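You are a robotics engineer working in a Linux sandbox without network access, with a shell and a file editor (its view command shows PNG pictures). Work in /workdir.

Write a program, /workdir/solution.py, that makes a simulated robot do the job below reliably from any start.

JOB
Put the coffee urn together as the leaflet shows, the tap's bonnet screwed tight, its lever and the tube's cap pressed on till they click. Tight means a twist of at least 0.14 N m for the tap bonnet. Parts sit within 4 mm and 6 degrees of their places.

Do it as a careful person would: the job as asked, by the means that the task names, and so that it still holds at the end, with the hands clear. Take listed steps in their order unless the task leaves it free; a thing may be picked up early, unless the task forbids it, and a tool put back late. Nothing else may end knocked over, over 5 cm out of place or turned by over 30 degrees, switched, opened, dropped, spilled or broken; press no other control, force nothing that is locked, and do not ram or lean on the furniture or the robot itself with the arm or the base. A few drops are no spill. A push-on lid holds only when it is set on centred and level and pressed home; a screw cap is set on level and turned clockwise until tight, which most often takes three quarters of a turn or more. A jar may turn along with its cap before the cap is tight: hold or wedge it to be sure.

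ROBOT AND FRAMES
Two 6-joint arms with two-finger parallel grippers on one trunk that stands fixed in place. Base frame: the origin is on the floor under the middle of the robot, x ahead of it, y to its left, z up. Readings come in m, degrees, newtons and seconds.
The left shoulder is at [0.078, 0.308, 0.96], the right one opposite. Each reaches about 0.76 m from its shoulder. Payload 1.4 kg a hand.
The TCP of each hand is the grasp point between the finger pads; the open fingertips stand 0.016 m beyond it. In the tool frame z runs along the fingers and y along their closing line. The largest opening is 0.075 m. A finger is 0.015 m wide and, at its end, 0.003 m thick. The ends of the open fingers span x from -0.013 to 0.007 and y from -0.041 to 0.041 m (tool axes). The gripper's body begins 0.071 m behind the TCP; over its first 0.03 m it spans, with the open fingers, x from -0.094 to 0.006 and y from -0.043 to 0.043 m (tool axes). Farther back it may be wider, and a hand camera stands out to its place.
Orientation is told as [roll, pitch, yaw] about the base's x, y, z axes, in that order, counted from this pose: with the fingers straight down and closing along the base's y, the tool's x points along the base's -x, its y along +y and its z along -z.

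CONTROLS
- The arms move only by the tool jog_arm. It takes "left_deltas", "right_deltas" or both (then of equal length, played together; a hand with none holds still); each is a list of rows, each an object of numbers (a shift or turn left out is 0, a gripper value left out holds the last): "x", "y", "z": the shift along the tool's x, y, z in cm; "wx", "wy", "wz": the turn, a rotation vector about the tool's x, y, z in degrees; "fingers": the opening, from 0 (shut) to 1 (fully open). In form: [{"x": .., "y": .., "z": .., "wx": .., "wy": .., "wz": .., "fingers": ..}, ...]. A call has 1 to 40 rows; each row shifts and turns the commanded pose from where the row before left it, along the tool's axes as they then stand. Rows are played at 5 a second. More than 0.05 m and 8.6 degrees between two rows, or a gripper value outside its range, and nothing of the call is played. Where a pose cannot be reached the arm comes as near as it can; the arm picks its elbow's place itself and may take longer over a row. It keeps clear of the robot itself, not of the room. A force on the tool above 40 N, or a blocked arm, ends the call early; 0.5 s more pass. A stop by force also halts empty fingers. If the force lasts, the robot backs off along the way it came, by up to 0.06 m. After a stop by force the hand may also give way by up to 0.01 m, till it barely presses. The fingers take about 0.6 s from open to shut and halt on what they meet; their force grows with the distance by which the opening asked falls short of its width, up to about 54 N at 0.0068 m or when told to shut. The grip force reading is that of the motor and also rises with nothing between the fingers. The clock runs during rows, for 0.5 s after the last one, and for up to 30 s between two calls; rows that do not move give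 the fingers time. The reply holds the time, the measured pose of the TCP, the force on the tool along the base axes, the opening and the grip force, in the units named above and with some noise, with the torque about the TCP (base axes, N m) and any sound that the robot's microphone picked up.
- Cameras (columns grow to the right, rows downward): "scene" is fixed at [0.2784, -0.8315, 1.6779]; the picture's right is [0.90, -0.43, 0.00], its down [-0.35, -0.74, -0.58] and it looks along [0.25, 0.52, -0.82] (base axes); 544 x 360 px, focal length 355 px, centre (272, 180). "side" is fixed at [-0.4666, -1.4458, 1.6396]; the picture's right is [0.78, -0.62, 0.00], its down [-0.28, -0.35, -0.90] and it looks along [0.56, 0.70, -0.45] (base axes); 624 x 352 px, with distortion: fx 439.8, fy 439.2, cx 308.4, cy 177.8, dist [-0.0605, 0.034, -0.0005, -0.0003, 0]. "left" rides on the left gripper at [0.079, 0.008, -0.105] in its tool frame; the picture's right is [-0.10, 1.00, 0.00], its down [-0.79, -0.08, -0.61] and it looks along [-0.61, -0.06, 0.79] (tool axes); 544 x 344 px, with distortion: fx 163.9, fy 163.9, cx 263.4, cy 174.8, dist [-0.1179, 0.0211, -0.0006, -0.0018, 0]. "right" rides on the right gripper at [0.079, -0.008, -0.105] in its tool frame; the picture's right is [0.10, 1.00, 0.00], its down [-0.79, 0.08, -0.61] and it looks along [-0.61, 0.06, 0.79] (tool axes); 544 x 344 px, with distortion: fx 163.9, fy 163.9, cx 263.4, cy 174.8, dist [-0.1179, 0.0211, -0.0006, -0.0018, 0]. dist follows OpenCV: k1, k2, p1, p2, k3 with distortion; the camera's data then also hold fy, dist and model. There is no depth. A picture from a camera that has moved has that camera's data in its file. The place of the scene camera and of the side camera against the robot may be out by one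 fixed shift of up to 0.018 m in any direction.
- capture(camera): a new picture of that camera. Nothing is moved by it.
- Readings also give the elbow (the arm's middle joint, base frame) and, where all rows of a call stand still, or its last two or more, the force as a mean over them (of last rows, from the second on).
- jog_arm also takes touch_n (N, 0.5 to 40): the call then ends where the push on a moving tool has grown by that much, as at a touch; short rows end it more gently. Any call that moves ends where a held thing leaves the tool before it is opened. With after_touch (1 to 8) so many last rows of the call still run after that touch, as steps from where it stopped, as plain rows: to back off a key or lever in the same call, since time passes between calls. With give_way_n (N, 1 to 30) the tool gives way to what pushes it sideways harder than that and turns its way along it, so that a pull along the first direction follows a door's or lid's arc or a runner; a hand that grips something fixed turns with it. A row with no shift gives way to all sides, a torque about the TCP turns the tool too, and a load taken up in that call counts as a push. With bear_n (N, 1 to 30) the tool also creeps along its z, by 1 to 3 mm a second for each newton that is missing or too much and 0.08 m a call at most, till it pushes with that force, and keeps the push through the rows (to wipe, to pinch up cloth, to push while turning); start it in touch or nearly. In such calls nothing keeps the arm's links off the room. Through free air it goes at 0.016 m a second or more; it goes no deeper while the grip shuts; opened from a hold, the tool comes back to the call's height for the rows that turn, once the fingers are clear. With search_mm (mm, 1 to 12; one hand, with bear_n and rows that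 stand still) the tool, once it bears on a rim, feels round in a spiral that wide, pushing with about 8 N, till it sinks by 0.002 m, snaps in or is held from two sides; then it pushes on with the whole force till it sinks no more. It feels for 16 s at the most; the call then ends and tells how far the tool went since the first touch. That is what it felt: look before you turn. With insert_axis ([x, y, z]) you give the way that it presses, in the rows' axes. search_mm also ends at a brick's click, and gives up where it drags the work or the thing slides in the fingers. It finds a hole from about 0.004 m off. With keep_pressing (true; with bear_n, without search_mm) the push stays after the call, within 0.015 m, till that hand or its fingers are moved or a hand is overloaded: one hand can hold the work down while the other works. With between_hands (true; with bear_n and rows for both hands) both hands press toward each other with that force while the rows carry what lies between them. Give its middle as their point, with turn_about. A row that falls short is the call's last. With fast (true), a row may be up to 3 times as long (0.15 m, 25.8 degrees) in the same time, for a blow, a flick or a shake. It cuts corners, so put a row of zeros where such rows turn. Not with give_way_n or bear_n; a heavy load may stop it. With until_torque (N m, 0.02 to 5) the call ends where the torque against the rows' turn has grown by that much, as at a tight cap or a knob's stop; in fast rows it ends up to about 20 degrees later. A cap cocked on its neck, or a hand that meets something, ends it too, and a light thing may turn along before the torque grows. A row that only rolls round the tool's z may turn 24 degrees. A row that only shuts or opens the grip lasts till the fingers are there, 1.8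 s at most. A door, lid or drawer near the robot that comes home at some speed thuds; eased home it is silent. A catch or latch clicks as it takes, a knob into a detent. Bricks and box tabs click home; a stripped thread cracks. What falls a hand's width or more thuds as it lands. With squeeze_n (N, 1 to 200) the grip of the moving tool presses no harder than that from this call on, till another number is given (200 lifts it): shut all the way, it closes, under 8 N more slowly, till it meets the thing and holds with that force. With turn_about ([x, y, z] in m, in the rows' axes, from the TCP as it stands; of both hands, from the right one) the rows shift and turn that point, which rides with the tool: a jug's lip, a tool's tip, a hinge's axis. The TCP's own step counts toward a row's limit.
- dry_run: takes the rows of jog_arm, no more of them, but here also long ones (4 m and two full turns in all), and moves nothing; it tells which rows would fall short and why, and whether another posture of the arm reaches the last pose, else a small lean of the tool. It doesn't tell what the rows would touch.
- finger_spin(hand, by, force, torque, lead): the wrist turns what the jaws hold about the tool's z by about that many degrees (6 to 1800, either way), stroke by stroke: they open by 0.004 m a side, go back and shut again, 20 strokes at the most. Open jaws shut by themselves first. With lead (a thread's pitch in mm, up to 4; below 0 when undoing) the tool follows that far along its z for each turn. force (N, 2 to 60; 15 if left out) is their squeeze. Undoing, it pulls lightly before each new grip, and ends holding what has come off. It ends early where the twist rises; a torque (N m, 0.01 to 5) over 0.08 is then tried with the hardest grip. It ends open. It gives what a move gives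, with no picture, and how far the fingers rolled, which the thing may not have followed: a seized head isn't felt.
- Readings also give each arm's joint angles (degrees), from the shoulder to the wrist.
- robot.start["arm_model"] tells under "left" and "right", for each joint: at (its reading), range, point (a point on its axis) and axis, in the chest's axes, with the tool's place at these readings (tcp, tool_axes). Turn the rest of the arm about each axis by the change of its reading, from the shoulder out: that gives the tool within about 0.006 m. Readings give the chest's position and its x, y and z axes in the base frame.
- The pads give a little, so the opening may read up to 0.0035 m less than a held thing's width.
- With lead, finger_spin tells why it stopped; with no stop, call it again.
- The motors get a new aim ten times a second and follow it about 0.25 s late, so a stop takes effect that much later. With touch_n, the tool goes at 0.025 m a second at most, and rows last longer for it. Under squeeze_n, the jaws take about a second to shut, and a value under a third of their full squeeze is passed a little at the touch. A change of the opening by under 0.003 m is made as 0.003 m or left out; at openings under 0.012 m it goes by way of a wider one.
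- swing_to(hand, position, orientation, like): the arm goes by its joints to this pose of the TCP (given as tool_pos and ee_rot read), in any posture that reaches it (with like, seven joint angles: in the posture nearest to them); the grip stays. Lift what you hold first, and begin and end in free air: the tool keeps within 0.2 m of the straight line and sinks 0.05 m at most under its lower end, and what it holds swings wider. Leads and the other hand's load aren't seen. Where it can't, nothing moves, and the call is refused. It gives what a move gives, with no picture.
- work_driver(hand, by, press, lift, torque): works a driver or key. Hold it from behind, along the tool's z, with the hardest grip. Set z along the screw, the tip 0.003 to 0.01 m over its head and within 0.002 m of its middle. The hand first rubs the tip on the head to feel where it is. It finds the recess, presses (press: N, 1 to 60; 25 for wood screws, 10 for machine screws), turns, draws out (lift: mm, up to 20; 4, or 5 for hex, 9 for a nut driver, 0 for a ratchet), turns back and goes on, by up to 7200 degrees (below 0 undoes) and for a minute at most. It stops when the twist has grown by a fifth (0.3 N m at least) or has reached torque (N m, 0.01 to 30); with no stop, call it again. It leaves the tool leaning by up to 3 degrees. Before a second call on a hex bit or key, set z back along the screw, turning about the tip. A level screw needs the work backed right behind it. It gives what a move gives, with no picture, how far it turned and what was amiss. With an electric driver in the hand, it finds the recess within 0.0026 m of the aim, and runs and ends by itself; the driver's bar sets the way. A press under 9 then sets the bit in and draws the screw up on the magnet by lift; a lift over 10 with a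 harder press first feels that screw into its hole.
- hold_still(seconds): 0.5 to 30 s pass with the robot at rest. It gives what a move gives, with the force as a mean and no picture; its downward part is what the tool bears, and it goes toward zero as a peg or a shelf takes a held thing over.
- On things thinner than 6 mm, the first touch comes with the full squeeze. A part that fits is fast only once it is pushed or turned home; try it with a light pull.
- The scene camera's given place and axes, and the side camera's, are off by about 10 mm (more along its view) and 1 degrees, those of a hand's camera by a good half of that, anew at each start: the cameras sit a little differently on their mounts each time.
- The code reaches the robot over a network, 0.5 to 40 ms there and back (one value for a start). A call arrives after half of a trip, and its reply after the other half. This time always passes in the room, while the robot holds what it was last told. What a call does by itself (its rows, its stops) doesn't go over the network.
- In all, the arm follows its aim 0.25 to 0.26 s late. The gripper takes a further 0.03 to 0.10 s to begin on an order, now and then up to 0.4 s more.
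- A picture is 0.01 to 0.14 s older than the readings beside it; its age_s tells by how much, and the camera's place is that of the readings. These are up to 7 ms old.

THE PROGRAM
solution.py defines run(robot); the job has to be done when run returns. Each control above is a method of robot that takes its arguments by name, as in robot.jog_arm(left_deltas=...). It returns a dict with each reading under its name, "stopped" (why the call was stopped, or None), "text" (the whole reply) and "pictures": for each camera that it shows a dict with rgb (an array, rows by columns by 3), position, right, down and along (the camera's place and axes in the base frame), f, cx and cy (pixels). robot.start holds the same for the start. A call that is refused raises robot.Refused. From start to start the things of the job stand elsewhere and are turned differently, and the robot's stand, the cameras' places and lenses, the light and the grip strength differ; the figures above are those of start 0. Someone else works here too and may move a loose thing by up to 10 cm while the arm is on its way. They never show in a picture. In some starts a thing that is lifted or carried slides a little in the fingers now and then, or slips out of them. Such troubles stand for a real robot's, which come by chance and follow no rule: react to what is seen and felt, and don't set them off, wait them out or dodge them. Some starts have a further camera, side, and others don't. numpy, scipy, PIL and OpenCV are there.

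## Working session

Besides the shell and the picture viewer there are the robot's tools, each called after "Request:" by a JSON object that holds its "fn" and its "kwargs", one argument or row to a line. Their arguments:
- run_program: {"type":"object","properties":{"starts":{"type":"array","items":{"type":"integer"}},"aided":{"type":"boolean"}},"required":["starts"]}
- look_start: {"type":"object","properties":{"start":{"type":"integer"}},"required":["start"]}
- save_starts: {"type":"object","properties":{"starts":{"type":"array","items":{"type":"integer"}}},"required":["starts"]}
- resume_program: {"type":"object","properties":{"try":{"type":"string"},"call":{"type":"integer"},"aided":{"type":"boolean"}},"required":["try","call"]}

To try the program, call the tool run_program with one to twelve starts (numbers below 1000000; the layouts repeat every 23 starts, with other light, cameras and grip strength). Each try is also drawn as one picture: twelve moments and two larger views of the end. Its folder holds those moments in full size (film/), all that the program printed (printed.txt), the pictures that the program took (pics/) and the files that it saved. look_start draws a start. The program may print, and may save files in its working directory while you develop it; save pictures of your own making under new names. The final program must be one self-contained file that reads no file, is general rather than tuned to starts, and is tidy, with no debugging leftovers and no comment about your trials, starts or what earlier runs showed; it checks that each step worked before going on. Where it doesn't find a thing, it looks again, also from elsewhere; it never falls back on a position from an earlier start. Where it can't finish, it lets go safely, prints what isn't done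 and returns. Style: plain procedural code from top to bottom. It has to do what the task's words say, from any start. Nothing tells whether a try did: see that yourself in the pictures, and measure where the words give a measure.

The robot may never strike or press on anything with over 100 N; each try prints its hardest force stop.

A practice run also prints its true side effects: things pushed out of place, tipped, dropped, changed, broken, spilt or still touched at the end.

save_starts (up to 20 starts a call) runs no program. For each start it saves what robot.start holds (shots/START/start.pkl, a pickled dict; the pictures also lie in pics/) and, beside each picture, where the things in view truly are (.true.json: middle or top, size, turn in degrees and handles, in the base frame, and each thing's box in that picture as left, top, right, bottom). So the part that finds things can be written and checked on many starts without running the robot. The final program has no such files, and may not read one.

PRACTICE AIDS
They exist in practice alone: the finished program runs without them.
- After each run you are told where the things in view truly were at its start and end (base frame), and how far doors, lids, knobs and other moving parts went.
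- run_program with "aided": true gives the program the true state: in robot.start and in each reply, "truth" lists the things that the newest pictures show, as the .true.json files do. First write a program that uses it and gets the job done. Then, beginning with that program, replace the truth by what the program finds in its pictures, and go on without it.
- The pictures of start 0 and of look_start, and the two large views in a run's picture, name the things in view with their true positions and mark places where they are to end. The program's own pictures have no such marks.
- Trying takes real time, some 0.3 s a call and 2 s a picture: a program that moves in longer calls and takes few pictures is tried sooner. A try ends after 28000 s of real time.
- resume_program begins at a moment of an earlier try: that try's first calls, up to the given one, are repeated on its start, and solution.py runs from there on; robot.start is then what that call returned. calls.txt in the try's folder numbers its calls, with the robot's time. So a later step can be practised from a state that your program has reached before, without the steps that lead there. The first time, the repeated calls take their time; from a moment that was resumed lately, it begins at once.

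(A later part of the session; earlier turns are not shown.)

View /workdir/pics/springs_085.png

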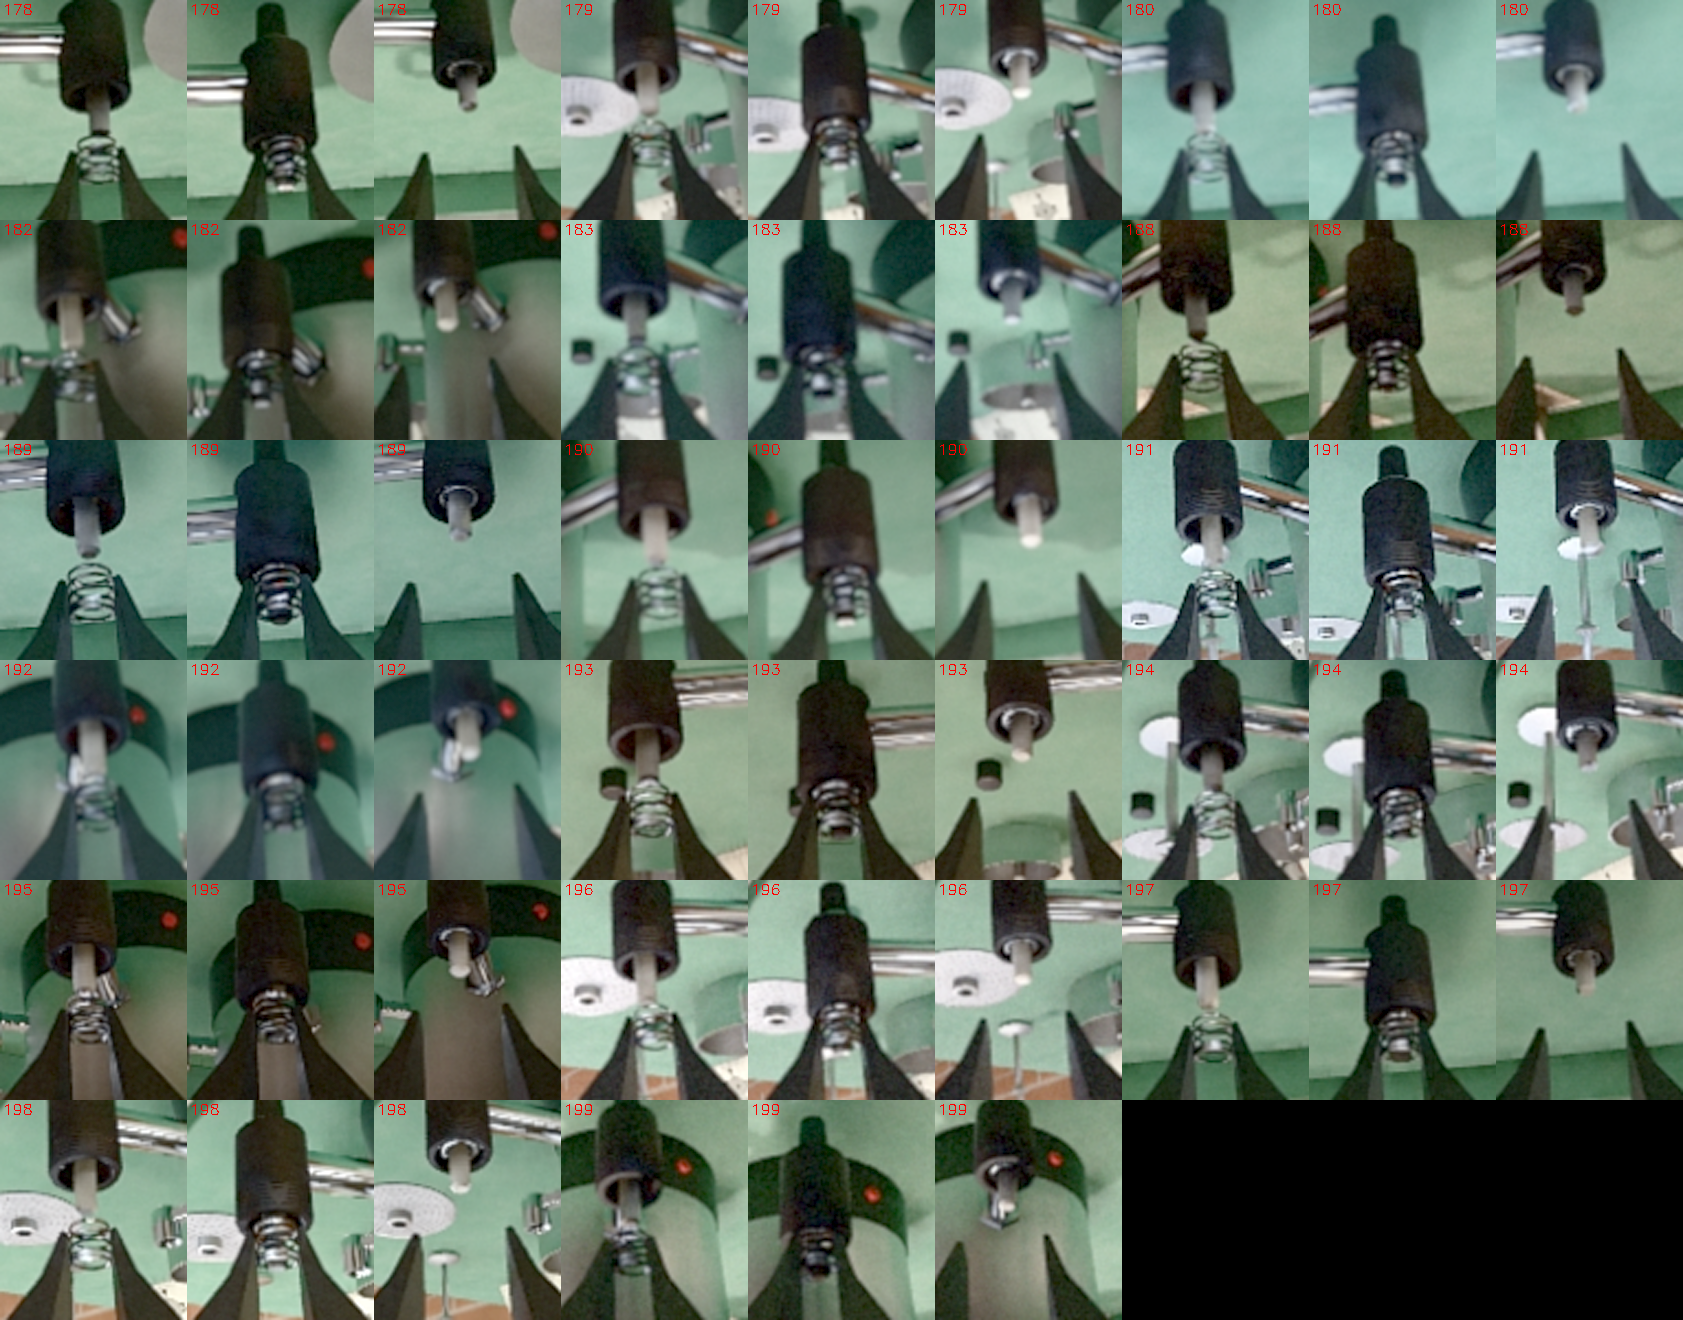

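View /workdir/pics/a.png

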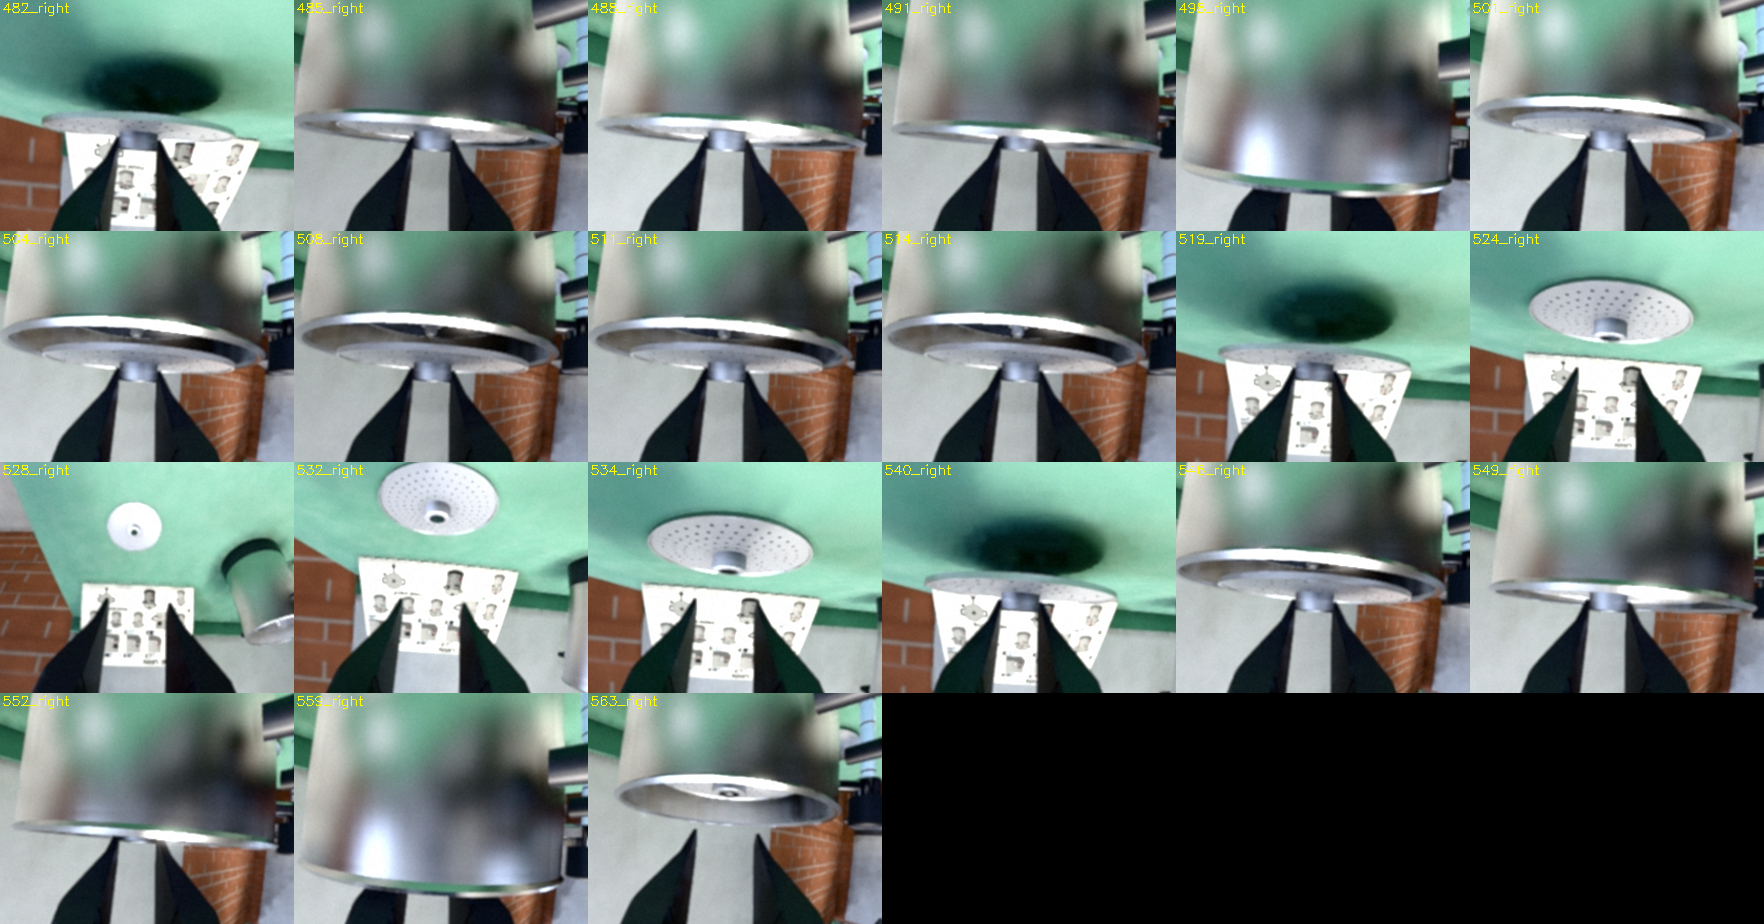

